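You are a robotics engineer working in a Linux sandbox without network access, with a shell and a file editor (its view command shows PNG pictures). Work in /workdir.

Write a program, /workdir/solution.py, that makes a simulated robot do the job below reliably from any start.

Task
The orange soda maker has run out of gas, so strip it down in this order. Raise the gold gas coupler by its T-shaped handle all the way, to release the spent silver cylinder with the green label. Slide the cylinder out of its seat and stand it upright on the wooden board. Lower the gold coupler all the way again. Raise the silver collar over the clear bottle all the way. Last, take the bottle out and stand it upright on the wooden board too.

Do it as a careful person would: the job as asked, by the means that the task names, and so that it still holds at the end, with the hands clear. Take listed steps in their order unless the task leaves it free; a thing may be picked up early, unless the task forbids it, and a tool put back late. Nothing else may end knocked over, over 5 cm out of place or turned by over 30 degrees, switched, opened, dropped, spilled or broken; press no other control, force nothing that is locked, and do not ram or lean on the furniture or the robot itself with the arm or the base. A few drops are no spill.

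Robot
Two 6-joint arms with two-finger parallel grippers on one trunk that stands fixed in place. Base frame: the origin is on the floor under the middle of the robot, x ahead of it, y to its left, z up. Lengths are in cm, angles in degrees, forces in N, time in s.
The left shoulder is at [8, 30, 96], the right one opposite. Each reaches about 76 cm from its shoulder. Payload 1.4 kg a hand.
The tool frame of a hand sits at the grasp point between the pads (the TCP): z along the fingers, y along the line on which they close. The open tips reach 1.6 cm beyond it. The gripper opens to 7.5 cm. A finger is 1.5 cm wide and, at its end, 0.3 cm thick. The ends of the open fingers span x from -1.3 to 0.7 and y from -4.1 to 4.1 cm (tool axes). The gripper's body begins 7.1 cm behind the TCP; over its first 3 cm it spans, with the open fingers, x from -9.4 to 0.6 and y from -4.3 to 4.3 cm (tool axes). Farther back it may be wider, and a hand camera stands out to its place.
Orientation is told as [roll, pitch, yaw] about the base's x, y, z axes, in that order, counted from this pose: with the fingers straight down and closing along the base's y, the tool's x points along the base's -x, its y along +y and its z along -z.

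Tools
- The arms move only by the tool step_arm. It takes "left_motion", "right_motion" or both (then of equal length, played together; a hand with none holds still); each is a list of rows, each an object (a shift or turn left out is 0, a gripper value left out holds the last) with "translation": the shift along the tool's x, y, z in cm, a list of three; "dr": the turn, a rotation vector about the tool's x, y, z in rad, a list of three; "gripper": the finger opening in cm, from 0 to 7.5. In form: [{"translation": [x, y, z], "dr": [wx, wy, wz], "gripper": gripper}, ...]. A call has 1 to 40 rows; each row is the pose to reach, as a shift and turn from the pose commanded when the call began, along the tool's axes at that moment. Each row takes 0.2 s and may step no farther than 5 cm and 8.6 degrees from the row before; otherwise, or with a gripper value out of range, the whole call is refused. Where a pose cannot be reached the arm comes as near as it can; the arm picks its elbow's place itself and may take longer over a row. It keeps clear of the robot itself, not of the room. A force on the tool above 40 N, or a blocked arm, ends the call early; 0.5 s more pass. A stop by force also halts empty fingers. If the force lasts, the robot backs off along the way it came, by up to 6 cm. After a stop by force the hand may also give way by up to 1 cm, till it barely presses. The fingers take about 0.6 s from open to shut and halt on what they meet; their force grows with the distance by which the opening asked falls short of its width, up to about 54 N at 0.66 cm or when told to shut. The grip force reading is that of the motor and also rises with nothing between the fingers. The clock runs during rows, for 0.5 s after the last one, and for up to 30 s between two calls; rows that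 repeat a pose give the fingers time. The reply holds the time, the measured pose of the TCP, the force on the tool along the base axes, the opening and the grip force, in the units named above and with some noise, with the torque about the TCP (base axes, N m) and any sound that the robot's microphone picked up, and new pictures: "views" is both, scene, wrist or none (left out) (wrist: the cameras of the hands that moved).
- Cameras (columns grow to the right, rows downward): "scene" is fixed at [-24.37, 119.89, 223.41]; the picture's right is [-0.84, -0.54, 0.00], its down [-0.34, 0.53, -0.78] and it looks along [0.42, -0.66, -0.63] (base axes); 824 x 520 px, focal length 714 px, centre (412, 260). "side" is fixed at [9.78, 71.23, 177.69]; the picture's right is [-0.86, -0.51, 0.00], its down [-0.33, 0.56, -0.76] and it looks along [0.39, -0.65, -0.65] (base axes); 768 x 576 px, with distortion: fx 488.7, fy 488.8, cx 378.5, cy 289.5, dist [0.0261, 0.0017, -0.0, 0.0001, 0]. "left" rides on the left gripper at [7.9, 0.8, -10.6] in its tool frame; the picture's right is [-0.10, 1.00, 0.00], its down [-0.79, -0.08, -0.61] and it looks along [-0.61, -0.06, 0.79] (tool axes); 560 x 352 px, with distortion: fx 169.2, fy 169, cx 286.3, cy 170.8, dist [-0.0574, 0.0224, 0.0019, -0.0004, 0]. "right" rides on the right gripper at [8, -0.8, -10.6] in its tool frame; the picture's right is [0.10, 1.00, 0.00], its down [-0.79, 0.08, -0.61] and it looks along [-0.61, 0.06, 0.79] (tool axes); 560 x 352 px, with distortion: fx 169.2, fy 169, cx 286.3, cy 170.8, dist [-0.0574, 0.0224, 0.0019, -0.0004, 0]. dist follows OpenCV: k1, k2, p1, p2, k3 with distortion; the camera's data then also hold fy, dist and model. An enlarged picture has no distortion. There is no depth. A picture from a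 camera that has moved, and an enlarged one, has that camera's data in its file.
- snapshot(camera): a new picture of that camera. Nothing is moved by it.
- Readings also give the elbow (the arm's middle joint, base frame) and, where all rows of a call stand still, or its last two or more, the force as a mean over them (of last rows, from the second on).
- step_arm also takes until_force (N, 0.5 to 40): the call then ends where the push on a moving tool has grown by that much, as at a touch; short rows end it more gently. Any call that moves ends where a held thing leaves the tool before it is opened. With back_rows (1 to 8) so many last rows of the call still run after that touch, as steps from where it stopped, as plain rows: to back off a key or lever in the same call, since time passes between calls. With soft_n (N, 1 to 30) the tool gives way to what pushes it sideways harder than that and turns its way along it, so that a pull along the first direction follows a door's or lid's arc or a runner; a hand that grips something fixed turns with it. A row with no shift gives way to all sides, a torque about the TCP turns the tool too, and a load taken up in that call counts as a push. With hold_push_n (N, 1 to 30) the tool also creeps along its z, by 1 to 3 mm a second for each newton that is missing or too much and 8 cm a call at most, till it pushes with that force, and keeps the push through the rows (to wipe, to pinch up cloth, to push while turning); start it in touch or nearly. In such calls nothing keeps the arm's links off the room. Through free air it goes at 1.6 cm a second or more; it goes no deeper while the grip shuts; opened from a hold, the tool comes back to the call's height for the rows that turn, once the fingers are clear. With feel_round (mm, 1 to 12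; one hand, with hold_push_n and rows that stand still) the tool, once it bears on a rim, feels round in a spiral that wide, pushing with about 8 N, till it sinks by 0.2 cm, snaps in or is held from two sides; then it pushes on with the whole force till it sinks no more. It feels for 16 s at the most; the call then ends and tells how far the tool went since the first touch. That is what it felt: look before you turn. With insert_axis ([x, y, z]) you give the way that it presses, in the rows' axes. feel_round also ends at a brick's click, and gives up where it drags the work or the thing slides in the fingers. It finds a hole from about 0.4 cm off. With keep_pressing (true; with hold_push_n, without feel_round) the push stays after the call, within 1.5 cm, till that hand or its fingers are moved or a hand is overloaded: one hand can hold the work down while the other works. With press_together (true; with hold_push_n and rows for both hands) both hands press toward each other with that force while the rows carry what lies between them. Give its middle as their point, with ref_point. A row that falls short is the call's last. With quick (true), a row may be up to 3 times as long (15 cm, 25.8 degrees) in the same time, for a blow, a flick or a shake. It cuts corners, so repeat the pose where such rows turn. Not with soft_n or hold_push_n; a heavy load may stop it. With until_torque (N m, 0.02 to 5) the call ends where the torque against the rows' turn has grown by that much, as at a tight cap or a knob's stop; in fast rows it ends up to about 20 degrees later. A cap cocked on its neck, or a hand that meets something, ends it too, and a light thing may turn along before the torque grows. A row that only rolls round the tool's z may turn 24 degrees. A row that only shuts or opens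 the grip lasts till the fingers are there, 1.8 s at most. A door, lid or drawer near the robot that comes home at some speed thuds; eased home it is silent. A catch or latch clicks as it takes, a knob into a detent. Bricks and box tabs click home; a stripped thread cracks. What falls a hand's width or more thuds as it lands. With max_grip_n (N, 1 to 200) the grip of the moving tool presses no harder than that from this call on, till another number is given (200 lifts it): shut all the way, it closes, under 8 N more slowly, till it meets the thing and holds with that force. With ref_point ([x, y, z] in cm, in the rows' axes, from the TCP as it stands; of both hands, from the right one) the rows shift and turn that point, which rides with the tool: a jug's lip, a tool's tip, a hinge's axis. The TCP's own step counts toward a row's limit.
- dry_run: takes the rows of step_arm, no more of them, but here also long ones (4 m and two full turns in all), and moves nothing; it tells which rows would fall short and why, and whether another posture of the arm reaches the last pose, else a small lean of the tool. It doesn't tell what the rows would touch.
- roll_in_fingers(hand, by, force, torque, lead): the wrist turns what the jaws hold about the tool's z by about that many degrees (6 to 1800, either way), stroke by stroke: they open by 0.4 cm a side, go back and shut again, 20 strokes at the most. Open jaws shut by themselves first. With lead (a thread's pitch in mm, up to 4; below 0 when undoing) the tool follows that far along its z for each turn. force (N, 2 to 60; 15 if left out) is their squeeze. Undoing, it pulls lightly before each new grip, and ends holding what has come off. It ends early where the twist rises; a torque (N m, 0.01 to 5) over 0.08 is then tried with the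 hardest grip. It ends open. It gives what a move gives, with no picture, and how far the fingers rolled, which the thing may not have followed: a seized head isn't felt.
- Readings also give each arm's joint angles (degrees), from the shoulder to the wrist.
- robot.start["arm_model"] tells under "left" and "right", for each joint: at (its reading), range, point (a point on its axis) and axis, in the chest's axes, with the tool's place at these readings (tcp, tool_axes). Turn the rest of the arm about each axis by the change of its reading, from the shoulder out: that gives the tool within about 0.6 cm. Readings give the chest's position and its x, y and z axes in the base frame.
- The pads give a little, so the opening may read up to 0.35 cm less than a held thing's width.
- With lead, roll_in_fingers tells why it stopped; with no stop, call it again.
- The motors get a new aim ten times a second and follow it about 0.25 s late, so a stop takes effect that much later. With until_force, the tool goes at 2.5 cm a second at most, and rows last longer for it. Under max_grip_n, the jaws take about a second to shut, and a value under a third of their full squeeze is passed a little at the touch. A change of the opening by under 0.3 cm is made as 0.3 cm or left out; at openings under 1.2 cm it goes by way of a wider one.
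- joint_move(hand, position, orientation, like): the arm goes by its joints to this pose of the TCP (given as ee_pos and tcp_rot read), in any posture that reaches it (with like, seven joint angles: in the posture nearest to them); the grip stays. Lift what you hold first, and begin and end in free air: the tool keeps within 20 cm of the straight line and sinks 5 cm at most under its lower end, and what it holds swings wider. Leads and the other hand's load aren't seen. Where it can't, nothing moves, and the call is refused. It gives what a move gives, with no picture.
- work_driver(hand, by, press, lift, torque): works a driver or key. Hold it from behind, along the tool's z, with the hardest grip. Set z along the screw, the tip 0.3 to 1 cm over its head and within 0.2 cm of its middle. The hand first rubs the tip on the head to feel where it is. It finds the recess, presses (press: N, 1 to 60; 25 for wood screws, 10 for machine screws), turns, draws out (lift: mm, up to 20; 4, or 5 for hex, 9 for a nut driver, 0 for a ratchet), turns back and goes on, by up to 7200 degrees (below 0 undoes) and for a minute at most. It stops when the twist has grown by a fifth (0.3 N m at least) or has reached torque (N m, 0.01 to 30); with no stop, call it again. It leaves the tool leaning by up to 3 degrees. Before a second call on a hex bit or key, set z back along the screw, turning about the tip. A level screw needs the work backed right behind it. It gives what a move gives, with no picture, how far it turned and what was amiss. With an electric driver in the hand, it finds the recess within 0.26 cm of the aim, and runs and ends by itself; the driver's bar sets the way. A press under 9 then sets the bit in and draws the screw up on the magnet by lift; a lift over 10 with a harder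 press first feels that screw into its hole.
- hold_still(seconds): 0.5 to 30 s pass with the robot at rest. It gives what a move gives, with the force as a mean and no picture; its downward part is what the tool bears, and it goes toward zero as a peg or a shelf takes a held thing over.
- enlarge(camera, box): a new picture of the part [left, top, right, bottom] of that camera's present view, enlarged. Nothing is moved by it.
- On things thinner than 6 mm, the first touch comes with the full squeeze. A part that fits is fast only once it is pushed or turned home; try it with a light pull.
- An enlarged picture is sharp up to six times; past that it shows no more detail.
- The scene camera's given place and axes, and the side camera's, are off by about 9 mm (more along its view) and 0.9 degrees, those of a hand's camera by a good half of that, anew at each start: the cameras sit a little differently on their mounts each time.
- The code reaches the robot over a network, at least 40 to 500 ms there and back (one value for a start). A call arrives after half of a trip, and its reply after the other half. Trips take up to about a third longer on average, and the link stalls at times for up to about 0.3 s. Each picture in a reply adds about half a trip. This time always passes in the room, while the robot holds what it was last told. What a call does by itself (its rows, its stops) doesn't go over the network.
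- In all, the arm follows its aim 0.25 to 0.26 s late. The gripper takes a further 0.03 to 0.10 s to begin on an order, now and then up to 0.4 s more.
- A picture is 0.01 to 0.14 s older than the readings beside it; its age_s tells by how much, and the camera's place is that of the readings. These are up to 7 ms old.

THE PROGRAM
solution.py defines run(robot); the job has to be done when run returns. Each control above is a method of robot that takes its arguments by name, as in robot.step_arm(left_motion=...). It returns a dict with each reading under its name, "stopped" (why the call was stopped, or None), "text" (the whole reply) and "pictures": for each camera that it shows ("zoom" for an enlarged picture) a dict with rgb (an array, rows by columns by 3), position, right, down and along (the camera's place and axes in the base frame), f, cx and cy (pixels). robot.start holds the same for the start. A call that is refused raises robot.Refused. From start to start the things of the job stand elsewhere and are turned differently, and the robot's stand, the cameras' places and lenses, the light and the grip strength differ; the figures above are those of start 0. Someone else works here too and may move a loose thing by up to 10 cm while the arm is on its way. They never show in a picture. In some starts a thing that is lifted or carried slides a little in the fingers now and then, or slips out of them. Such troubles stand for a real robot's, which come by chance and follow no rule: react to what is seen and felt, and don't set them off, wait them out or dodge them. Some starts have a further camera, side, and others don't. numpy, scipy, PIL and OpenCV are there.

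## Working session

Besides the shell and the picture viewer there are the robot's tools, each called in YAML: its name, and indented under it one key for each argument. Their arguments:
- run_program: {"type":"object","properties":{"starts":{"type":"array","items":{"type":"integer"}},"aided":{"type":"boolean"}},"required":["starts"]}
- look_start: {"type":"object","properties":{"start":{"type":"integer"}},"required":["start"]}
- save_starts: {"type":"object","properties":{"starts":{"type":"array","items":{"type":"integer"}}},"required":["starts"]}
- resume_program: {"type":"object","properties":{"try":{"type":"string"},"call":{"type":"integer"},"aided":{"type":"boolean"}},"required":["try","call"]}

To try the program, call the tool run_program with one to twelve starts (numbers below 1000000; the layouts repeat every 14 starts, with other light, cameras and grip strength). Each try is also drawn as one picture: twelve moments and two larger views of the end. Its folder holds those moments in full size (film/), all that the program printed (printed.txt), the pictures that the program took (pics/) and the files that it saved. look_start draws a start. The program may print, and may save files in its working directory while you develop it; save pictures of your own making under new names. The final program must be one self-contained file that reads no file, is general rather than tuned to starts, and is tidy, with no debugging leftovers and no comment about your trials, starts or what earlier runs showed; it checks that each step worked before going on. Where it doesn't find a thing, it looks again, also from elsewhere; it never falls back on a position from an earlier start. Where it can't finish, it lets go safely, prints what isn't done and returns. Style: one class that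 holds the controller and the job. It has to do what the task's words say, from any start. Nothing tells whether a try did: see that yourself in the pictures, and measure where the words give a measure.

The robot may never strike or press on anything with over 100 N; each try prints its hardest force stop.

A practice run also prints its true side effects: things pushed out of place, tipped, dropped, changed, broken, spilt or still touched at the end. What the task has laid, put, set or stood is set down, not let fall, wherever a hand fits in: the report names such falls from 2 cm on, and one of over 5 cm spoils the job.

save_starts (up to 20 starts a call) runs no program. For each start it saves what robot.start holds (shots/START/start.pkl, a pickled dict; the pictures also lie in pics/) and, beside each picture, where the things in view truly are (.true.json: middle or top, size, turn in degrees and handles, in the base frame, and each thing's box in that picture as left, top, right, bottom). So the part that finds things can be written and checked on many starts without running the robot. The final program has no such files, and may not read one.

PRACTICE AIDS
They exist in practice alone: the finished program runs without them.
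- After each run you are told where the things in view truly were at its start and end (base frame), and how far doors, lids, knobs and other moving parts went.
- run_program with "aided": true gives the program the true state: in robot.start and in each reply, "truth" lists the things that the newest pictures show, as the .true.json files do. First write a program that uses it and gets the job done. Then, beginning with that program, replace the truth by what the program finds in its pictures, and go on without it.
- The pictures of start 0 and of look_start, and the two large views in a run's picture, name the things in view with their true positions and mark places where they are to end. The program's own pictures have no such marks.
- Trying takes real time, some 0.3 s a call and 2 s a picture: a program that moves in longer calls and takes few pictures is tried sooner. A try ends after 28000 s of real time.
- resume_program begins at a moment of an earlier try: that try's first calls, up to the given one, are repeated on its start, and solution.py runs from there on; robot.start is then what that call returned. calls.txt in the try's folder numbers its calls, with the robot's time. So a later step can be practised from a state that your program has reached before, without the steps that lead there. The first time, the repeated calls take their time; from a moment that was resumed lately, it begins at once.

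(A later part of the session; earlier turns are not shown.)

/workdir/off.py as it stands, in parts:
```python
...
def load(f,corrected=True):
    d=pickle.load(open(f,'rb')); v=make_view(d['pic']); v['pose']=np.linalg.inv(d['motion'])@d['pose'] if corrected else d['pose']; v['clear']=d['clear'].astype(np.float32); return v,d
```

```bash
cd /workdir && cat src/2_ctl.py
```

```text
# ---------------------------------------------------------------- the controller and the job

class SodaMakerJob:
    SIDE = {"left": 1, "right": -1}
    # For each slider: the hand that works it, its grasp on the lowered handle, and its way there.
    HANDLE = {"coupler": ("right", frame([-4.4, -8.5, 29.8], hand_axes(55, 0, -90)), turn(Z, 55) @ X),
              "collar": ("left", frame([0.0, 12.9, 25.3], hand_axes(-68, 0, 90)), turn(Z, -35) @ X)}
    COLUMN_GRASP = frame([-3.2, -1.75, 12.5], hand_axes(0))

    def __init__(self, robot):
        self.robot = robot
        self.reading = dict(robot.start)
        self.aim = {hand: self.read_pose(hand) for hand in self.SIDE}
        self.error = {hand: (np.zeros(3), np.eye(3)) for hand in self.SIDE}
        self.mount = {hand: self.calibrate(hand) for hand in self.SIDE}
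        self.machine = np.eye(4)
        self.board = None
        self.raised = {"coupler": 0.0, "collar": 0.0}
        self.standing = dict(SEAT)
        self.held = {}
        self.weight = dict(USUAL_WEIGHT)

    # ------------------------------------------------------------ where the hands are

    def read_pose(self, hand):
        angles = Rotation.from_euler("xyz", self.reading[hand + "_tcp_rot"], degrees=True)
        return frame(self.reading[hand + "_ee_pos"], angles.as_matrix() @ np.diag([-1, 1, -1]))

    def pose(self, hand):
        """The hand's pose in the machine's frame, freed of the error that its camera last saw."""
        told = self.read_pose(hand)
        offset, twist = self.error[hand]
        return np.linalg.inv(self.machine) @ frame(told[:3, 3] + offset, told[:3, :3] @ twist)

    def correct(self, hand, true_pose):
        told, true = self.read_pose(hand), self.machine @ true_pose
        self.error[hand] = (true[:3, 3] - told[:3, 3], told[:3, :3].T @ true[:3, :3])

    def told_pose(self, hand, pose):
        """What the hand's readings will be at a pose in the machine's frame."""
        true = self.machine @ pose
        offset, twist = self.error[hand]
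        return frame(true[:3, 3] - offset, true[:3, :3] @ twist.T)

    def shoulder(self, hand):
        """The arm's first joint in the machine's frame."""
        point = np.add(self.robot.start["arm_model"][hand]["point"][0], self.reading["chest position"])
        return apply(np.linalg.inv(self.machine), point)

    def joint_twists(self, hand, angles):
        """Each joint's twist per degree, and the arm's whole motion from its model's posture."""
        model, motion, twists = self.robot.start["arm_model"][hand], np.eye(4), []
        for point, axis, zero, angle in zip(model["point"], model["axis"], model["at"], angles):
            point = apply(motion, np.add(point, self.reading["chest position"]))
            twists.append(turns(1, point, [motion[:3, :3] @ axis])[0])
            motion = motion_of((angle - zero) * twists[-1]) @ motion
        return np.array(twists), motion

    def strained(self, hand, pose, force):
        """The aim that keeps the soft arm at a pose in the base frame while it presses with a force."""
        angles = np.array(self.reading[hand + "_joint angles"])
        twists, motion = self.joint_twists(hand, angles)
        tool = np.linalg.inv(motion) @ self.read_pose(hand)
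        for _ in range(12):
            now = motion @ tool
            jacobian = np.c_[twists[:, :3] + np.cross(twists[:, 3:], now[:3, 3]), twists[:, 3:]]
            change = np.linalg.lstsq(jacobian.T, difference(now, pose), rcond=1e-4)[0]
            if np.abs(change).max() < 0.1:
                break
            angles = angles + change * min(1, 15 / np.abs(change).max())
            twists, motion = self.joint_twists(hand, angles)
        torques = np.degrees(jacobian[:, :3]) @ force
        yielded = self.joint_twists(hand, angles + np.degrees(torques / JOINT_STIFFNESS))[1]
        return yielded @ np.linalg.inv(motion) @ pose

    def sag(self, hand):
        """How far the hand sinks for each newton that it bears."""
        pose = self.read_pose(hand)
        return (self.strained(hand, pose, Z) - pose)[2, 3]

    # ------------------------------------------------------------ moving

    def step(self, rows, **options):
        reply = self.robot.step_arm(**{hand + "_motion": rows[hand] for hand in rows}, **options)
        self.reading.update(reply)
        return reply

    def steer(self, routes, pace=3.0, spin=7.0):
        """Lead the aim of one hand, or of both in step, through poses in the base frame."""
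        paths = {hand: [self.aim[hand]] for hand in routes}
        for goals in zip(*routes.values()):
            legs = [difference(paths[hand][-1], goal) for hand, goal in zip(routes, goals)]
            count = 1 + int(max(max(np.linalg.norm(leg[:3]) / pace, np.linalg.norm(leg[3:]) / np.radians(spin))
                                for leg in legs))
            for path, leg in zip(paths.values(), legs):
                path += [nudged(path[-1], leg * k / count) for k in range(1, count + 1)]
        for first in range(1, len(next(iter(paths.values()))), 40):
            rows = {hand: [row(np.linalg.inv(self.aim[hand]) @ pose) for pose in path[first:first + 40]]
                    for hand, path in paths.items()}
            reply = self.step(rows)
            short = re.search(r"as far as the arm can: row (\d+)", reply["text"])
            for hand, path in paths.items():
                done = int(short[1]) - 1 if short else len(rows[hand])
                self.aim[hand] = self.read_pose(hand) if reply["stopped"] else path[first - 1 + done]
            if short or reply["stopped"]:
                raise Setback(reply["stopped"] or "a pose was out of reach")

    def travel(self, hand, *poses, **speeds):
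        """Move through poses in the machine's frame, making up for the hand's present lag."""
        lag = difference(self.read_pose(hand), self.aim[hand])
        self.steer({hand: [nudged(self.told_pose(hand, pose), lag) for pose in poses]}, **speeds)

    def reach(self, hand, *poses, **speeds):
        """Travel, then take up what friction and load still leave between the hand and its goal."""
        self.travel(hand, *poses, **speeds)
        for _ in range(3):
            miss = difference(self.pose(hand), poses[-1])
            if np.linalg.norm(miss[:3]) < 0.2 and np.linalg.norm(miss[3:]) < np.radians(1.2):
                break
            self.travel(hand, poses[-1], pace=1.0)

    def hop(self, hand, *stages):
        """Move through stages of (pose, upward force, rows) in a single call.

        Under a heavy load the soft arm hangs too far below its aim to rest in the air,
        so such a move has to lead from one support to the next without a break.
        """
        pose = self.pose(hand)
        force = (self.aim[hand] - self.read_pose(hand))[2, 3] / self.sag(hand)
        aims = []
        for goal, final_force, count in stages:
            for share in np.arange(1, count + 1) / count:
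                between = self.told_pose(hand, nudged(pose, share * difference(pose, goal)))
                aims.append(self.strained(hand, between, (force + share * (final_force - force)) * Z))
            pose, force = goal, final_force
        self.steer({hand: aims}, pace=4.9, spin=8.4)

    def relax(self, *hands):
        self.steer({hand: [self.read_pose(hand)] for hand in hands}, pace=1.5)

    def set_fingers(self, hand, opening, force=200):
        self.step({hand: [{"gripper": opening}]}, max_grip_n=force)
        return self.reading[hand + "_grip_width"]

    def park_pose(self, hand):
        """A pose clear of the worktop, from which the hand's camera overlooks the job."""
        side = self.SIDE[hand]
        return frame([30, 35 * side, 114], hand_axes(-20 * side, 38))

    def park(self, hand):
        self.travel(hand, np.linalg.inv(self.machine) @ self.park_pose(hand))

    def let_go(self, hand, opening=OPEN, distance=10.0, way=None):
        """Open the fingers and draw back along them, or along the given way in."""
        self.set_fingers(hand, opening)
        self.held.pop(hand, None)
        pose = self.pose(hand)
        self.travel(hand, frame(-distance * (pose[:3, 2] if way is None else way)) @ pose, pace=1.5)

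    # ------------------------------------------------------------ seeing

    def calibrate(self, hand):
        """Where the hand's camera truly sits on the tool, from the sight of the open fingers."""
        view = make_view(self.robot.start["pictures"][hand])
        view["pose"] = np.linalg.inv(self.read_pose(hand)) @ view["pose"]
        twists = shifts(0.5) + turns(0.25, view["pose"][:3, 3])
        motion, _ = fit(view, finger_outline, twists, bands=(0.3, 0.15),
                        windows=(0.25, 0.2, 0.1, 0.1), darker_inside=True)
        return np.linalg.inv(motion) @ view["pose"]

    def hand_view(self, hand):
        view = make_view(self.step({hand: [{}]}, views="wrist")["pictures"][hand])
        view["pose"] = self.pose(hand) @ self.mount[hand]
        mask_gripper(view, self.mount[hand], self.reading[hand + "_grip_width"])
        return view

    def fixed_views(self):
        for camera in ("scene", "side"):
            if camera in self.robot.start["pictures"]:
                yield make_view(self.robot.snapshot(camera=camera)["pictures"][camera])

    def seated(self, name):
        return name in self.standing and np.linalg.norm(self.standing[name] - SEAT[name]) < 1.5

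    def apart(self, without=None):
        """The solids of the things that stand away from the machine."""
        return [part for name, foot in self.standing.items() if name != without and not self.seated(name)
                for part in placed(LOOSE[name], frame(foot))]

    def scene(self, without=None, apart=True):
        """The solids of the machine with all that it holds, and of what stands apart from it."""
        solids = BODY + (self.apart(without) if apart else [])
        for name, height in self.raised.items():
            if name != without:
                solids += placed(SLIDERS[name], frame(height * Z))
        for name in self.standing:
            if name != without and self.seated(name):
                solids += placed(LOOSE[name], frame(SEAT[name]))
        return solids

    def locate(self, hand, spread=0.8, degrees=2.5, without=None):
        """Correct the hand's pose by its camera's view of the machine."""
        view, pose = self.hand_view(hand), self.pose(hand)
        twists = shifts(spread) + turns(degrees, pose[:3, 3])
        motion, share = best_fit(view, self.scene(without, apart=False), twists, self.apart())
        if share < GOOD_FIT:
            raise Setback(f"the {hand} hand's camera does not see the machine where it was")
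        self.correct(hand, np.linalg.inv(motion) @ pose)
        view["pose"] = self.pose(hand) @ self.mount[hand]
        return view

    def find_machine(self):
        pose, quality = max((search_machine(view) for view in self.fixed_views()), key=lambda found: found[1])
        self.machine = frame(pose[:3, 3], turn(Z, np.degrees(rotvec(pose[:3, :3])[2])))
        for hand in self.SIDE:
            self.error[hand] = (np.zeros(3), self.error[hand][1])

    def find_board(self):
        view = self.locate("left", 1.5, 3.0)
        self.board, quality = search_board(view, self.scene())
        return quality

    def find_slider(self, hand, name, spread=0.8):
        """See how far a slider is raised."""
        view, heights = self.locate(hand, spread, without=name), np.linspace(0, TRAVEL[name], 25)
        guess = max(heights, key=lambda height: contrast(view, placed(SLIDERS[name], frame(height * Z)),
                                                         self.scene(name), np.zeros((1, 3)))[0])
        motion, _ = fit_solids(view, placed(SLIDERS[name], frame(guess * Z)), shifts(0.3, [Z]) + shifts(0.15, (X, Y)),
                               self.scene(name), bands=())
        self.raised[name] = float(np.clip(guess + motion[2, 3], 0, TRAVEL[name]))

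    def find_standing(self, view, name):
        """See just where a thing stands that is away from the machine."""
        foot = self.standing[name]
        motion, share = best_fit(view, placed(LOOSE[name], frame(foot)), shifts(1.0, (X, Y)), self.scene(name))
        if share < GOOD_FIT:
            raise Setback(f"the {name} does not stand where it was")
        self.standing[name] = apply(motion, foot)

    def find_held(self, hand):
        """See how the held thing sits in the fingers."""
        name, seat = self.held[hand]
        view, pose = self.hand_view(hand), self.pose(hand)
        up, closing, ahead = pose[:3, :3].T
        twists = (shifts(0.8, [up]) + shifts(0.3, [ahead]) + shifts(0.15, [closing])
                  + turns(4, pose[:3, 3], [closing]) + turns(1.5, pose[:3, 3], [ahead]))
        motion, share = best_fit(view, placed(LOOSE[name], pose @ seat), twists)
        if share > GOOD_FIT:
            change = difference(pose, motion @ pose)
            change[3:] *= max(0, 1 - np.radians(4) / np.linalg.norm(change[3:]))
            self.held[hand] = (name, np.linalg.inv(pose) @ nudged(pose, change) @ seat)

    # ------------------------------------------------------------ skills

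    def overview(self, hand):
        """Take the hand's bearings from a place where its camera sees the whole machine."""
        side = self.SIDE[hand]
        self.travel(hand, frame([-21, 17 * side - 2, 20], hand_axes(-28 * side, 25)))
        self.locate(hand, 2.0, 3.5)

    def grasp(self, hand, name, goal, opening, stops, way=None):
        """Go in along the fingers or the given way, looking at each of the stops, and shut them."""
        way = goal[:3, 2] if way is None else way
        self.set_fingers(hand, opening)
        for distance in stops:
            self.reach(hand, frame(-distance * way) @ goal)
            view = self.locate(hand)
            if name in self.standing and not self.seated(name):
                before = self.standing[name]
                self.find_standing(view, name)
                goal = frame(self.standing[name] - before) @ goal
        self.reach(hand, frame(-4 * way) @ goal, pace=2.0)
        self.reach(hand, goal, pace=1.0)
        if abs(self.set_fingers(hand, 0, SQUEEZE.get(name, 200)) - WIDTH[name]) > 0.5:
            raise Setback(f"the fingers missed the {name}")

    def drive(self, hand, way, helper):
        """Drive the gripped slider a way up or down to its stop, by ever firmer strokes.

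        The pull slants through the column's foot, and a helper holds against it.
        """
        sense, lever = np.sign(way), self.pose(hand)[:3, 3] - [-2.5, -2.5, 0]
        pull = sense * self.machine[:3, :3] @ (lever / lever[2])
        start = {each: self.read_pose(each) for each in self.SIDE}
        force, gone = 6.0, 0.0
        while force < 35 and gone < abs(way) - 0.1:
            shares = np.array([0.25, 0.5, 0.75, 1, 1, 1, 1, 0.75, 0.5, 0.25, 0])
            forces = 3 + shares * (force - 3)
            routes = {hand: [self.strained(hand, frame(sense * (gone + 1.5 * share) * Z) @ start[hand], size * pull)
                             for share, size in zip(shares, forces)]}
            if helper:
                routes[helper] = [self.strained(helper, start[helper], -size * pull - 2 * Z) for size in forces]
            try:
                self.steer(routes, pace=4.5, spin=8.0)
            except Setback:
                break
            gain = sense * (self.read_pose(hand) - start[hand])[2, 3] - gone
            gone += gain
            if gain < 0.2 and gone > abs(way) - 0.4:
                break
            if gain < 1.0:
                force += 3
        self.relax(*routes)

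    def move_slider(self, name, height):
        """Raise or lower a slider by its handle, and see that it got there."""
        hand, grasp, way = self.HANDLE[name]
        helper = next(other for other in self.SIDE if other != hand) if height > 0 else None
        if helper:
            self.overview(helper)
            self.grasp(helper, "column", self.COLUMN_GRASP, 7.2, [12])
        self.overview(hand)
        self.grasp(hand, name, frame(self.raised[name] * Z) @ grasp, 3.6, [10, 5], way)
        self.drive(hand, height - self.raised[name], helper)
        self.let_go(hand, 3.0, 9.0, way)
        if helper:
            self.let_go(helper, 7.2, 13.0)
            self.park(helper)
        self.raised[name] = height
        self.overview(hand)
        self.find_slider(hand, name)
        if abs(self.raised[name] - height) > 0.4:
            raise Setback(f"the {name} stopped short")

    def pick(self, hand, name, yaw, opening, stops, dip=0.0):
        """Grasp a standing thing."""
        goal = frame(self.standing[name] + GRASP_HEIGHT[name] * Z, hand_axes(yaw, dip))
        self.grasp(hand, name, goal, opening, stops, turn(Z, yaw) @ X)
        pose, foot = self.pose(hand), self.standing.pop(name)
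        self.held[hand] = (name, np.linalg.inv(pose) @ frame(np.r_[pose[:2, 3], foot[2]]))
        self.find_held(hand)

    def holding(self, hand, foot, yaw):
        """The hand's pose, pointing along a yaw, that has the held thing upright with its foot at a place."""
        seat = self.held[hand][1]
        own_yaw = np.degrees(np.arctan2(seat[2, 1], seat[2, 0]))
        return frame(foot, turn(Z, yaw - own_yaw)) @ np.linalg.inv(seat)

    def foot(self, hand):
        return (self.pose(hand) @ self.held[hand][1])[:3, 3]

    def facing(self, hand, place):
        """The yaw at which the hand points from its shoulder to a place."""
        x, y, _ = place - self.shoulder(hand)
        return np.degrees(np.arctan2(y, x))

    def hover(self, hand, pose, count=3):
        """Hold the thing at a pose, and learn its weight from how far the hand misses that."""
        name = self.held[hand][0]
        for _ in range(12):
            self.hop(hand, (pose, self.weight[name], count))
            miss, count = (pose - self.pose(hand))[2, 3], 2
            if abs(miss) < 0.35:
                return
            self.weight[name] += np.clip(miss, -1.2, 1.2) / self.sag(hand)
        raise Setback(f"the {name} does not come loose")

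    def weigh(self, hand, pose):
        """Learn the held thing's weight from a move up and a move down, so that friction cancels."""
        name, misses = self.held[hand][0], []
        for rise in (1.0, -1.0):
            goal = frame(rise * Z) @ pose
            self.hop(hand, (goal, self.weight[name], 3))
            misses.append((goal - self.pose(hand))[2, 3])
        self.weight[name] += np.mean(misses) / self.sag(hand)

    def landing(self, hand, place, yaw):
        """The stages that lower the held thing gently onto a place and hand its weight over."""
        pose = self.holding(hand, place, yaw)
        return (frame(-1.0 * Z) @ pose, self.weight[self.held[hand][0]], 6), (pose, -1.0, 6)

    def release(self, hand, level, yaw):
        """Right the thing that has been set down, and let go of it."""
        self.find_held(hand)
        name, foot = self.held[hand][0], self.foot(hand)
        self.hop(hand, (self.holding(hand, foot, yaw), -1.0, 3))
        self.relax(hand)
        self.standing[name] = np.r_[self.foot(hand)[:2], level]
        self.let_go(hand, OPEN, 11.0, turn(Z, yaw) @ X)

    def board_places(self, margin):
        """Places on the board that keep a margin from its edges."""
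        xs, ys = (np.linspace(margin - half, half - margin, 21) for half in BOARD_SIZE[:2] / 2)
        return apply(self.board, [[x, y, BOARD_SIZE[2]] for x in xs for y in ys])

    def radius(self, hand, places):
        return np.linalg.norm((places - self.shoulder(hand))[..., :2], axis=-1)

    # ------------------------------------------------------------ the job

    def prepare(self):
        self.steer({hand: [frame([30, 30 * side, 100], hand_axes(0, 90)), self.park_pose(hand)]
                    for hand, side in self.SIDE.items()})
        self.find_machine()

    def unseat_cylinder(self):
        """Lean the cylinder until its valve clears the coupler, and draw it up out of its cup."""
        hand, seat = "right", SEAT["cylinder"]
        yaw = self.facing(hand, seat) + 43
        self.travel(hand, frame([-15, -19, 24], hand_axes(45, 10, -45)))
        self.pick(hand, "cylinder", yaw, OPEN, [13, 7])
        foot, weight = self.foot(hand), self.weight["cylinder"]
        leaning = motion_of(turns(7, foot, [X])[0]) @ self.holding(hand, foot, yaw)
        self.reach(hand, leaning, pace=0.6, spin=2.0)
        yaw = self.facing(hand, OUTSIDE) + 45
        outside = self.holding(hand, OUTSIDE, yaw)
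        self.hop(hand, (leaning, weight - 2, 5), (frame([0, -1.3, 7.0]) @ leaning, weight, 9),
                 (frame([-3, -7, 7.0]) @ leaning, weight, 6), (frame(2 * Z) @ outside, weight, 5), (outside, weight, 3))
        self.weigh(hand, outside)
        self.find_held(hand)
        stages = [(self.holding(hand, [WAYSIDE[0], y, 2.0], yaw), self.weight["cylinder"], count)
                  for y, yaw, count in ((-15, yaw, 5), (WAYSIDE[1], 65, 16))]
        self.hop(hand, *stages, *self.landing(hand, WAYSIDE, 65))
        self.release(hand, 0.0, 65)
        self.travel(hand, frame([-22, -12, 22], hand_axes(35, 15)))
        self.park(hand)

    def stand_cylinder(self):
        self.unseat_cylinder()
        hand = "left"
        self.find_board()
        places = self.board_places(5.5)
        places = places[(self.radius(hand, places) < 62) & (places[:, 1] < 44)]
        place = places[np.argmax(places[:, 1] + 0.7 * places[:, 0])]
        yaw = self.facing(hand, self.standing["cylinder"]) - 30
        self.pick(hand, "cylinder", yaw, OPEN, [13, 7])
        foot, weight = self.foot(hand), self.weight["cylinder"]
        final_yaw = self.facing(hand, place) - 48
        self.hop(hand, (self.holding(hand, foot, yaw), weight - 2, 5),
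                 (self.holding(hand, foot + 4.5 * Z, yaw), weight, 5),
                 (self.holding(hand, np.r_[foot[0], 20, 4.5], yaw), weight, 6),
                 (self.holding(hand, place + 2.2 * Z, final_yaw), weight, 12), *self.landing(hand, place, final_yaw))
        self.release(hand, place[2], final_yaw)
        self.park(hand)
        self.find_board()
        self.find_standing(self.locate(hand), "cylinder")

    def stand_bottle(self):
        hand, seat, yaw = "left", SEAT["bottle"], -10
        self.overview(hand)
        self.pick(hand, "bottle", yaw, 6.0, [12, 6], dip=-12)
        self.hover(hand, self.holding(hand, self.foot(hand) + 1.0 * Z, yaw))
        self.hover(hand, self.holding(hand, seat + [-8.0, 5.0, 1.2], yaw), 8)
        self.find_held(hand)
        places = self.board_places(7.0)
        place = places[np.argmin(np.linalg.norm(places - [-5, 26, 0], axis=1))]
        self.hover(hand, self.holding(hand, seat + [-9.0, 6.0, 2.4], yaw))
        yaw = self.facing(hand, place)
        self.hover(hand, self.holding(hand, place + 1.6 * Z, yaw), 12)
        self.hop(hand, *self.landing(hand, place, yaw))
        self.release(hand, place[2], yaw)
        self.park(hand)
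        self.find_board()
        self.find_standing(self.locate(hand), "bottle")

    def run(self):
        self.prepare()
        self.move_slider("coupler", TRAVEL["coupler"])
        self.stand_cylinder()
        self.move_slider("coupler", 0.0)
        self.park("right")
        self.move_slider("collar", TRAVEL["collar"])
        self.stand_bottle()
```

```bash
cd /workdir && cat src/dev.py; cat mk.sh lg.sh off.py; ls
```

```text
# ======================= development only
import pickle, time, traceback
np.set_printoptions(precision=2, suppress=True, linewidth=190)
_LOG = open('log.txt', 'w')
def log(*a, **k):
    print(*a, file=_LOG, flush=True, **k)
def ypr(R): return Rotation.from_matrix(R @ turn(Y, 90).T).as_euler('ZYX', degrees=True).round(1)
def draw(view, solids, name):
    im = np.clip(np.exp(view['log']) - 15, 0, 255); im = (255 * (im / 255) ** .7).astype(np.uint8)
    im = cv2.resize(im, None, fx=2, fy=2, interpolation=cv2.INTER_CUBIC)
    P = outline(view, solids)[0]
    if len(P):
        for u, v in (project(view, P) * 2 + .5): cv2.circle(im, (int(u * 16), int(v * 16)), 12, (0, 255, 255), -1, cv2.LINE_AA, 4)
    cv2.imwrite(name, im[:, :, ::-1], [cv2.IMWRITE_JPEG_QUALITY, 85])
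_best_fit = best_fit
JOB = []
def best_fit(view, solids, twists, blockers=()):
    t = time.process_time(); motion, share = _best_fit(view, solids, twists, blockers); s = JOB[0]; s.fits += 1
    eye = view['pose'][:3, 3] + 13 * view['pose'][:3, 2]
    name = 'fit%03d_%02d' % (s.n, s.fits)
    log('   %s share %.2f moved' % (name, share), (apply(motion, eye) - eye).round(1), np.degrees(rotvec(motion[:3, :3])).round(1), '%.1fs' % (time.process_time() - t))
    draw(view, placed(solids, motion), name + '.jpg')
    pickle.dump(dict(pic=s.pic, pose=view['pose'], clear=view['clear'] > 0, solids=solids, twists=twists, blockers=blockers, motion=motion, share=share), open(name + '.pkl', 'wb'))
    return motion, share
class Dev(SodaMakerJob):
    n = 0; fits = 0; T = {}; pic = None
    def __init__(s, robot):
        JOB.append(s); super().__init__(robot); s.truth()
    def truth(s):
        t = s.reading.get('truth')
        if t: s.T.update({x['name']: x for x in (t if isinstance(t, list) else t['things'])})
        return s.T
    def tru(s):
        T = s.truth()
        if 'soda maker' not in T: return ''
        m = np.array(T['soda maker']['centre']) - 18.5 * Z
        f = lambda n, h: '%st%s' % ((np.array(T[n]['centre']) - m - h * Z).round(1), T[n].get('tilt')) if n in T else ''
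        return '| m%st%s y%s cp %s col %s cyl%s bot%s' % (m[:2].round(1), T['soda maker']['tilt'], round(T['soda maker']['yaw'] % 360 - 180), T.get('gas coupler', {}).get('now'), T.get('soda maker collar', {}).get('now'), f('gas cylinder', 13.6), f('soda bottle', 11.25))
    def step(s, rows, **o):
        r = super().step(rows, **o); s.n += 1
        if r.get('pictures'): s.pic = next(iter(r['pictures'].values()))
        extra = [l[:250] for l in r['text'].split('\n') if not l.startswith(('time', 'left_', 'right_', 'chest', 'stopped', 'stops so', 'truth')) and 'joints allow' not in l and l.strip()]
        for hand in rows:
            P = s.pose(hand); last = rows[hand][-1]
            lag = difference(s.read_pose(hand), s.aim[hand] @ frame(last.get('translation', [0, 0, 0]), Rotation.from_rotvec(last.get('dr', [0, 0, 0])).as_matrix()))
            log('%d %.0fs %s n%d' % (s.n, r['time'], hand[0], len(rows[hand])), P[:3, 3].round(1), ypr(P[:3, :3]).round().astype(int), 'lag', lag[:3].round(1), 'F%s w%.2f' % (np.array(r[hand + '_ft_force']).round().astype(int), r[hand + '_grip_width']), ('!! %s %s' % (r['stopped'] or '', extra or '')) if r['stopped'] or extra else '', s.tru())
        return r
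    def fixed_views(s):
        for camera in ("scene", "side"):
            if camera in s.robot.start["pictures"]:
                r = s.robot.snapshot(camera=camera); pic = r["pictures"][camera]
                if r.get('truth'): s.reading['truth'] = r['truth']; s.truth()
                pickle.dump(dict(pic=pic, T=dict(s.T)), open('fix%03d_%s.pkl' % (s.n, camera), 'wb'))
                yield make_view(pic)
    def find_board(s, *a, **k):
        list(s.fixed_views()); q = super().find_board(*a, **k); T = s.T.get('wooden board'); b = s.board
        log('   board', b[:2, 3], round(np.degrees(np.arctan2(b[1, 0], b[0, 0])) % 180), q, (np.array(T['centre']) - s.T['soda maker']['centre'])[:2] if T else '', T['yaw'] % 180 if T else '')
        return q
def _trace(name):
    f = getattr(SodaMakerJob, name)
    def g(s, *a, **k):
        if name not in ('hop', 'find_held', 'find_standing', 'hover', 'weigh'): log('>>', name, *[x.round(1) if isinstance(x, np.ndarray) and x.ndim == 1 else x for x in a if isinstance(x, (str, float, int)) or (isinstance(x, np.ndarray) and x.ndim == 1)], '@%d' % s.n)
        try: r = f(s, *a, **k)
        except Setback as e: log('!! setback in', name, e); raise
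        if name == 'find_slider': log('   raised', s.raised, s.tru())
        if name == 'find_machine': log('   machine', s.machine[:3, 3], np.degrees(rotvec(s.machine[:3, :3]))[2], s.tru())
        if name in ('release', 'pick', 'drive', 'weigh', 'hover', 'hop'): log('   done', name, {k: round(float(v), 1) for k, v in s.weight.items()} if name in ('weigh', 'hover') else '', *[s.foot(h).round(1) for h in s.held], s.tru())
        if name == 'find_standing': log('   standing', s.standing[a[1]].round(1), s.tru())
        return r
    setattr(Dev, name, g)
for _n in ('grasp', 'drive', 'pick', 'release', 'weigh', 'hover', 'hop', 'find_standing', 'find_slider', 'find_machine', 'find_held', 'unseat_cylinder', 'move_slider'): _trace(_n)
def run(robot):
    try: Dev(robot).run()
    except Exception: log('!!', traceback.format_exc())
cat src/1_head.py src/2_ctl.py src/dev.py > solution.py; python3 -m py_compile solution.py
# usage: lg.sh dir [grep pattern] [width]
grep -E "${2:-.}" $1/log.txt | grep -v '^  File\|^    [a-z~^]*[.^~(:]\|^    raise\|^    return\|Traceback' | sed 's/  */ /g; s/\[ /[/g; s/ \]/]/g; s/\. / /g; s/\.\]/]/g; s/np.float64//g; s/; the commanded pose is now the measured one//' | cut -c1-${3:-200}
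exec(open('/workdir/src/1_head.py').read())
import pickle,glob,sys
np.set_printoptions(precision=2,suppress=True,linewidth=200)
def load(f,corrected=True):
    d=pickle.load(open(f,'rb')); v=make_view(d['pic']); v['pose']=np.linalg.inv(d['motion'])@d['pose'] if corrected else d['pose']; v['clear']=d['clear'].astype(np.float32); return v,d
__pycache__
a.png
b.png
base.py
c.png
fitfing.py
fitgeo.py
geo.pkl
geo.py
good_022.py
job.py
job_009.py
kin.py
layouts.pkl
lg.sh
m0.png
m1.png
m2.png
m3.png
mk.sh
mont.py
off.py
ov.py
pics
runs
shots
solution.py
src
start0
t1.py
t10.py
t11.py
t12.py
t13.py
t14.py
t2.py
t3.py
t4.py
t5.py
t6.py
t7.py
t8.py
t9.py
tab.py
```

```bash
cd /workdir && ls runs | tail -12; ls runs/023_start2 | head -80 | tr '\n' ' '; cat t10.py; cat t13.py; cat mont.py; python3 -c "
import json;print(json.dumps(json.load(open('shots/2/'+[f for f in __import__('os').listdir('shots/2') if f.endswith('.json')][0])))[:300])" 2>/dev/null; ls shots/2 shots/2/*
```

```text
020_start4
021_start4
022_start1
022_start4
023_start0
023_start2
023_start3
023_start5
023_start6
023_start7
023_start8
023_start9
calls.txt film film.png fit003_01.jpg fit003_01.pkl fit007_02.jpg fit007_02.pkl fit014_03.jpg fit014_03.pkl fit018_04.jpg fit018_04.pkl fit022_05.jpg fit022_05.pkl fit044_06.jpg fit044_06.pkl fit045_07.jpg fit045_07.pkl fit050_08.jpg fit050_08.pkl fit054_09.jpg fit054_09.pkl fit059_10.jpg fit059_10.pkl fit065_11.jpg fit065_11.pkl fit067_12.jpg fit067_12.pkl fit074_13.jpg fit074_13.pkl fit078_14.jpg fit078_14.pkl fit078_15.jpg fit078_15.pkl fit081_16.jpg fit081_16.pkl fit081_17.jpg fit081_17.pkl fit088_18.jpg fit088_18.pkl fit090_19.jpg fit090_19.pkl fit096_20.jpg fit096_20.pkl fit097_21.jpg fit097_21.pkl fit097_22.jpg fit097_22.pkl fit099_23.jpg fit099_23.pkl fit103_24.jpg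 fit103_24.pkl fit106_25.jpg fit106_25.pkl fit126_26.jpg fit126_26.pkl fit127_27.jpg fit127_27.pkl fit130_28.jpg fit130_28.pkl fit134_29.jpg fit134_29.pkl fit141_30.jpg fit141_30.pkl fit145_31.jpg fit145_31.pkl fit148_32.jpg fit148_32.pkl fit168_33.jpg fit168_33.pkl fit169_34.jpg fit169_34.pkl fit171_35.jpg fit171_35.pkl fit174_36.jpg fit174_36.pkl fit177_37.jpg fit177_37.pkl fit181_38.jpg fit181_38.pkl fix001_scene.pkl import glob,pickle,time,sys
exec(open('src/1_head.py').read())
np.set_printoptions(precision=1,suppress=True,linewidth=170)
def level(board,P):
    P=np.asarray(P,float); on=(np.abs(apply(np.linalg.inv(board),P)[...,:2])<BOARD_SIZE[:2]/2).all(axis=-1)
    return np.maximum(on*BOARD_SIZE[2],(np.abs(P[...,:2])<[7,12.5]).all(axis=-1)*PLATE_TOP)
def search_thing(view,name,near,board,blockers):
    tile=np.array([[x,y,0] for x in np.arange(-3,3,.5) for y in np.arange(-3,3,.5)])
    feet,scores=[],[]
    for x in range(-12,13,6):
        for y in range(-12,13,6):
            c=np.r_[near[:2]+[x,y],0]; P=c+tile; P[:,2]=level(board,P); c[2]=level(board,c)
            solids=placed(LOOSE[name],frame(c))
            seen=len(outline(view,solids,blockers)[0])/max(1,len(outline(view,solids)[0]))
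            feet.append(P); scores.append(contrast(view,solids,blockers,P-c)*np.sqrt(seen))
    feet,scores=np.vstack(feet),np.concatenate(scores); out=[]
    for _ in range(4):
        i=np.argmax(scores); f=feet[i]; sc=scores[i]; scores[np.linalg.norm(feet-f,axis=1)<2.5]=-1
        m,share=fit_solids(view,placed(LOOSE[name],frame(f)),shifts(.5,(X,Y))+shifts(.2,[Z]),blockers,bands=())
        out.append((apply(m,f),sc,share))
    return out
for f in sorted(glob.glob(sys.argv[1])):
    d=pickle.load(open(f,'rb')); T=d['T']; v=make_view(d['pic']); t=time.time()
    if 'fix001' in f and len(sys.argv)>2: continue
    pose,q=search_machine(make_view(pickle.load(open(re.sub(r'fix\d+','fix001',f),'rb'))['pic']))
    m=np.array(T['soda maker']['centre'])-18.5*Z; M=frame(m,turn(Z,T['soda maker']['yaw']-180)); Mi=np.linalg.inv(M)
    v['pose']=np.linalg.inv(pose)@v['pose']
    tr={n:apply(Mi,np.array(T[k]['centre'])-h*Z) for n,k,h in(('cylinder','gas cylinder',13.6),('bottle','soda bottle',11.25))}
    oth=lambda n:[s for k in tr if k!=n for s in placed(LOOSE[k],frame(tr[k]))]
    mo,sh=best_fit(v,BODY,shifts(1,(X,Y))+turns(2,0*Z,[Z]),oth(''))
    v['pose']=np.linalg.inv(mo)@v['pose']
    b,bq=search_board(v,BODY+oth(''))
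    tb=apply(Mi,T['wooden board']['centre'])
    print(f[14:-4],'sh%.2f'%sh,'board',(b[:3,3]-tb)[:2],'q%.2f'%bq,end=' ')
    for n in tr:
        o=search_thing(v,n,tr[n]+[4,-3,0],b,BODY+oth(n))
        print('|',n[:3],tr[n][:2].round().astype(int),' '.join('%.1f:%.2f/%.2f'%(np.linalg.norm((p-tr[n])[:2]),sc,s) for p,sc,s in o[:3]),end=' ')
    print('%.1fs'%(time.time()-t))
exec(open('off.py').read())
import time
def ground(P):
    P=np.array(P,float); P[...,2]=(beyond(np.eye(4),PLATE_SIZE,P)<0)*PLATE_TOP; return P
for f in sorted(glob.glob('runs/023_*/fit*.pkl')):
    v,d=load(f); p=v['pose'][:3,3]
    if not (p[0]<-24 and abs(p[1])<30 and 12<p[2]<22 and d['share']>.45 and len(d['solids'])>6): continue
    cyl=any(s['colour']=='green' for s in d['solids']); out=[]
    for n in ['bottle']+['cylinder']*cyl:
        oth=[s for k in ['bottle']+['cylinder']*cyl if k!=n for s in placed(LOOSE[k],frame(SEAT[k]))]
        t=time.time(); foot,q=search_standing(v,LOOSE[n],SEAT[n]+[-4.1,3.3,0],ground,BODY+oth)
        out.append('%s err %s q%.2f'%(n,(foot-SEAT[n])[:2].round(1),q))
    print(f[9:-4],p.round(),'sh%.2f'%d['share'],*out)
import sys
from PIL import Image
def mont(files,out,cols=2,scale=1.0):
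    ims=[Image.open(f).convert('RGB') for f in files]
    if scale!=1: ims=[i.resize((int(i.width*scale),int(i.height*scale)),Image.LANCZOS) for i in ims]
    w=max(i.width for i in ims);h=max(i.height for i in ims)
    W=Image.new('RGB',(w*cols,h*((len(ims)+cols-1)//cols)))
    for k,i in enumerate(ims): W.paste(i,((k%cols)*w,(k//cols)*h))
    W.save(out)
if __name__=='__main__':
    mont(sys.argv[4:],sys.argv[1],int(sys.argv[2]),float(sys.argv[3]))
shots/2/start.pkl

shots/2:
pics
start.pkl

shots/2/pics:
000_left.json
000_left.png
000_left.true.json
000_right.json
000_right.png
000_right.true.json
000_scene.json
000_scene.png
000_scene.true.json
000_side.json
000_side.png
000_side.true.json
```

View /workdir/start0/pics/000_side.png

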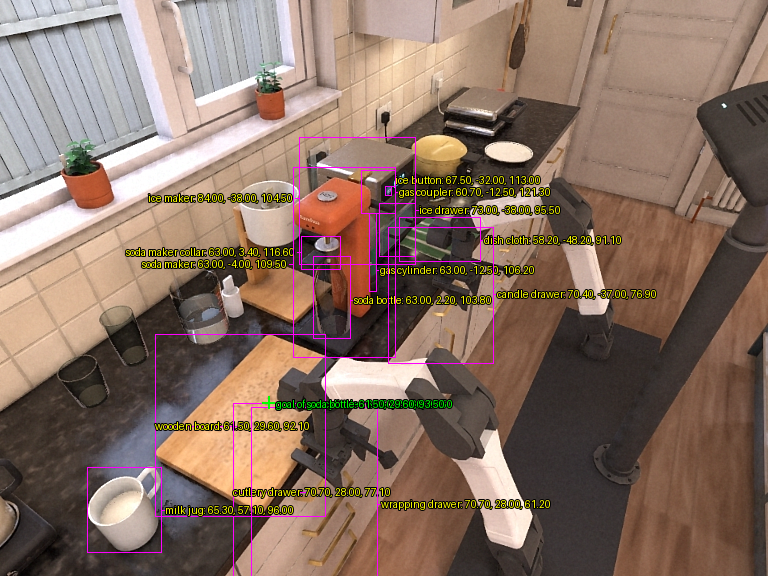

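```bash
cd /workdir && python3 mont.py a.png 4 0.45 $(for i in 0 1 2 3 4 5 6 7 8 9 10 11 12 13; do echo shots/$i/pics/000_scene.png; done); cat kin.py | head -60; python3 - <<'E'
import pickle
s=pickle.load(open('shots/0/start.pkl','rb')); print(s['arm_model']['left'])
E
```

```text
import numpy as np, pickle
from scipy.spatial.transform import Rotation as Ro
R0=np.diag([-1.,1,-1])
def rot_of(rpy): return Ro.from_euler('xyz',rpy,degrees=True).as_matrix()@R0
def hand_rot(yaw,down=0.,roll=0.):
    # fingers point along yaw, dipped by down; roll 0: camera below
    return Ro.from_euler('ZYX',[yaw,down,roll],degrees=True).as_matrix()@np.array([[0,0,1.],[0,1,0],[-1,0,0]])
class Arm:
    def __init__(s,m,chest):
        k=[0,1,3,4,5,6]
        s.at=np.array(m['at'])[k]; s.lim=np.array(m['range'])[k]
        s.pt=np.array(m['point'])[k]+chest; s.ax=np.array(m['axis'])[k]; s.ax/=np.linalg.norm(s.ax,axis=1)[:,None]
        s.p0=np.array(m['tcp'])+chest; s.R0=Ro.from_matrix(np.array(m['tool_axes']).T).as_matrix()
    def fk(s,q,full=False):
        R=np.eye(3);t=np.zeros(3);P=[];A=[]
        for i in range(6):
            P.append(R@s.pt[i]+t);A.append(R@s.ax[i])
            Ri=Ro.from_rotvec(s.ax[i]*np.radians(q[i]-s.at[i])).as_matrix()
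            t=t+R@(s.pt[i]-Ri@s.pt[i]);R=R@Ri
        p=R@s.p0+t
        return (p,R@s.R0,np.array(P),np.array(A)) if full else (p,R@s.R0)
    def ik(s,p,R,q=None):
        q=np.array([0,50,90,-20,90,0.] if q is None else q,float)
        for _ in range(100):
            pc,Rc,P,A=s.fk(q,True)
            e=np.r_[p-pc,20*Ro.from_matrix(R@Rc.T).as_rotvec()]
            if np.linalg.norm(e)<.02:break
            J=np.vstack([np.cross(A,pc-P).T,20*A.T])
            dq=np.degrees(np.linalg.solve(J.T@J+1*np.eye(6),J.T@e))
            q=np.clip(q+dq*min(1,20/np.abs(dq).max()),s.lim[:,0],s.lim[:,1])
        return q,np.linalg.norm(e)
d=pickle.load(open('/workdir/shots/0/start.pkl','rb'))
arms={h:Arm(d['arm_model'][h],np.array(d['chest position'])) for h in('left','right')}
if __name__=='__main__':
    np.set_printoptions(precision=0,suppress=True,linewidth=150)
    print(hand_rot(0,90).round(2))
    def t(h,p,*a):
        q,e=arms[h].ik(np.array(p,float),hand_rot(*a));print(h,p,a,q,'%.1f'%e,'elbow',arms[h].fk(q,True)[2][2],'wrist',arms[h].fk(q,True)[2][3])
    for x in(25,30,35,40,45,53,68):
        for z in(105,115,125): t('right',[x,-20,z],15,0)
    for p in([55,15,108],[55,22,108],[56,26,108],[58,28,108],[60,30,108],[42,0,112]):
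        for dn in(0,20): t('right',p,np.degrees(np.arctan2(p[1]+30,p[0]-6)),dn)
    for x in(53,68):
        for y in(-8,2):
            for yaw in(0,-30,-60): t('left',[x,y,112],yaw,0)
{'at': [-0.3, 26.59, 0.0, 93.19, 59.87, 89.76, -0.25], 'range': [[-148.0, 173.0], [-88.0, 118.0], [0.0, 0.0], [2.0, 175.0], [-88.0, 88.0], [2.0, 178.0], [-118.0, 118.0]], 'point': [[6.0, 30.0, -4.09], [8.0, 30.01, 0.0], [8.0, 30.01, 0.0], [19.82, 30.07, 23.61], [44.06, 30.19, 16.65], [48.06, 30.22, 9.27], [44.13, 30.18, 5.72]], 'axis': [[0.0, 0.0, -1.0], [-0.0052, 1.0, 0.0], [0.0, 0.0, 0.0], [-0.0052, 1.0, 0.0], [-0.0052, 1.0, 0.0], [1.0, 0.0052, 0.0061], [-0.0061, 0.0041, 1.0]], 'slides': [False, False, False, False, False, False, False], 'tcp': [39.81, 30.12, -7.41], 'tool_axes': [[-1.0, -0.0008, -0.0061], [-0.0008, 1.0, -0.0041], [0.0061, -0.0041, -1.0]]}
```

View /workdir/a.png

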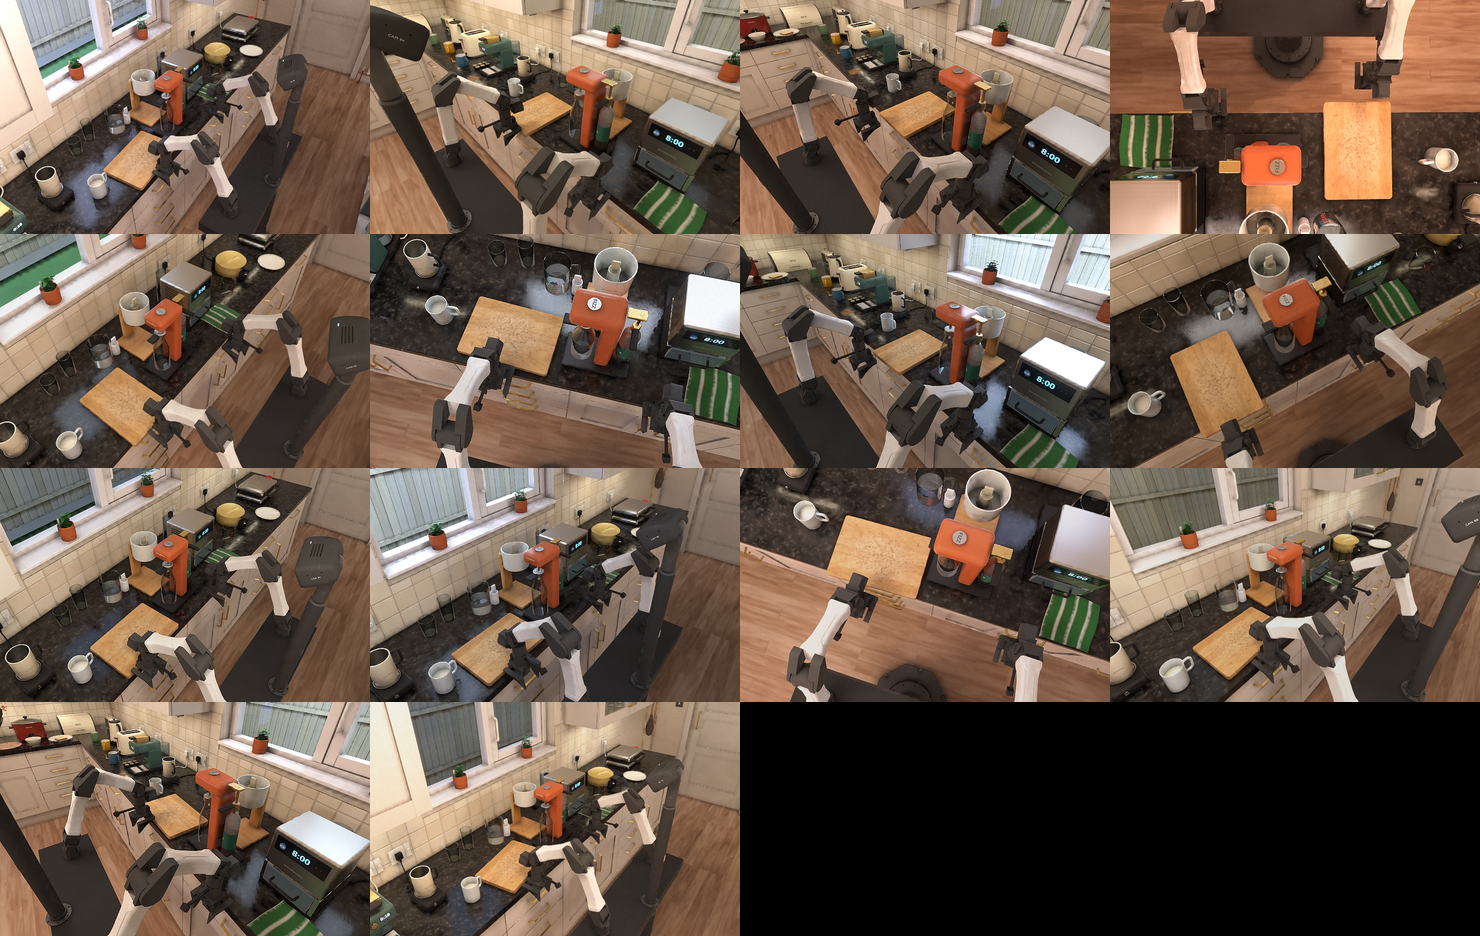

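```bash
cd /workdir && sh lg.sh runs/023_start2 '.' 330 | tail -24; cat runs/023_start2/printed.txt | tail; ls runs/023_start2 | grep -v '^fi'
```

```text
175 339s l n2 [-6.2 7 23.3] [-10 -13 -1] lag [0.4 0.1 -0.3] F[-6 7 -1] w5.97 | m[63.4 -9.4]t0 y2 cp -0.0 col 0.03 cyl[5.2 39.8 2.2]t0 bot[-0.2 6.2 1.5]t0
176 340s l n1 [-5.8 7.2 22.9] [-10 -12 0] lag [0.3 0.1 -0.3] F[-3 2 0] w5.97 | m[63.4 -9.4]t0 y2 cp -0.0 col 0.03 cyl[5.2 39.8 2.2]t0 bot[-0.2 6.2 1.5]t0
177 341s l n1 [-5.8 7.2 22.9] [-10 -12 0] lag [0.3 0.1 -0.3] F[-4 3 -1] w5.97 | m[63.4 -9.4]t0 y2 cp -0.0 col 0.03 cyl[5.2 39.8 2.2]t0 bot[-0.2 6.2 1.5]t0
 fit177_37 share 0.84 moved [0.2 0.6 -0.2] [-0.1 -0.4 0.2] 0.2s
178 342s l n2 [-3.9 7 22.8] [-10 -12 0] lag [0.3 -0.1 -0.3] F[-1 0 -1] w5.97 | m[63.4 -9.4]t0 y2 cp -0.0 col 0.03 cyl[5.2 39.8 2.2]t0 bot[-0.2 6.2 1.5]t0
179 344s l n5 [0 6.2 22.9] [-10 -12 0] lag [0.2 -0.1 -0.5] F[-9 7 -2] w5.97 | m[63.4 -9.4]t0 y2 cp -0.0 col 0.03 cyl[5.2 39.8 2.2]t0 bot[-0.2 6.2 1.5]t0
180 346s l n1 [0.1 6.2 22.9] [-10 -12 0] lag [0.2 -0 -0.4] F[-2 1 0] w4.10 | m[63.4 -9.4]t0 y2 cp -0.0 col 0.03 cyl[5.2 39.8 2.2]t0 bot[-0.2 5.9 1.7]t1
181 347s l n1 [0.1 6.2 22.9] [-10 -12 0] lag [0.2 -0.1 -0.4] F[-3 2 -1] w4.10 | m[63.4 -9.4]t0 y2 cp -0.0 col 0.03 cyl[5.2 39.8 2.2]t0 bot[-0.2 5.9 1.7]t1
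 fit181_38 share 0.74 moved [-0.4 0 -0.2] [1.2 -0.8 0.3] 0.0s
 done pick [-0.3 6.2 1.4] | m[63.4 -9.4]t0 y2 cp -0.0 col 0.03 cyl[5.2 39.8 2.2]t0 bot[-0.2 5.9 1.7]t1
182 348s l n3 [0.1 6.1 23] [-10 -11 1] lag [-0.1 0.2 1.8] F[-3 2 -2] w4.10 | m[63.4 -9.4]t0 y2 cp -0.0 col 0.03 cyl[5.2 39.8 2.2]t0 bot[-0.3 6 1.7]t2
 done hop [-0.6 6.3 1.5] | m[63.4 -9.4]t0 y2 cp -0.0 col 0.03 cyl[5.2 39.8 2.2]t0 bot[-0.3 6 1.7]t2
183 350s l n2 [0.1 6 23.3] [-10 -11 1] lag [-0.2 0.3 2.3] F[-2 2 -3] w4.10 | m[63.4 -9.4]t0 y2 cp -0.0 col 0.04 cyl[5.2 39.8 2.2]t0 bot[-0.2 6 2]t2
 done hop [-0.6 6.2 1.9] | m[63.4 -9.4]t0 y2 cp -0.0 col 0.04 cyl[5.2 39.8 2.2]t0 bot[-0.2 6 2]t2
184 351s l n2 [0.1 6 23.7] [-10 -12 0] lag [-0.3 0.4 2.5] F[-3 3 -3] w4.10 | m[63.4 -9.4]t0 y2 cp -0.0 col 0.04 cyl[5.2 39.8 2.2]t0 bot[-0.2 5.9 2.3]t1
 done hop [-0.5 6.1 2.2] | m[63.4 -9.4]t0 y2 cp -0.0 col 0.04 cyl[5.2 39.8 2.2]t0 bot[-0.2 5.9 2.3]t1
 done hover {'cylinder': 13.0, 'bottle': 2.6} [-0.5 6.1 2.2] | m[63.4 -9.4]t0 y2 cp -0.0 col 0.04 cyl[5.2 39.8 2.2]t0 bot[-0.2 5.9 2.3]t1
185 353s l n8 [-4.1 9 25.2] [-10 -13 0] lag [-3.6 2.4 1] F[-4 3 -2] w1.75 !! stopped in row 5 (left hand): the held thing left the tool | m[63.4 -9.4]t0 y2 cp -0.0 col 0.04 cyl[5.2 39.8 2.2]t0 bot[-1.8 7.3 1.5]t0
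!! setback in hop stopped in row 5 (left hand): the held thing left the tool
!! setback in hover stopped in row 5 (left hand): the held thing left the tool
 ~~~~~~~~~~~~~~^^
 ~^^^^^^^^^^^^
 ~^^^^^^^^^^^^
<run_path>.Setback: stopped in row 5 (left hand): the held thing left the tool
calls.txt
log.txt
pics
printed.txt
solution.py
```

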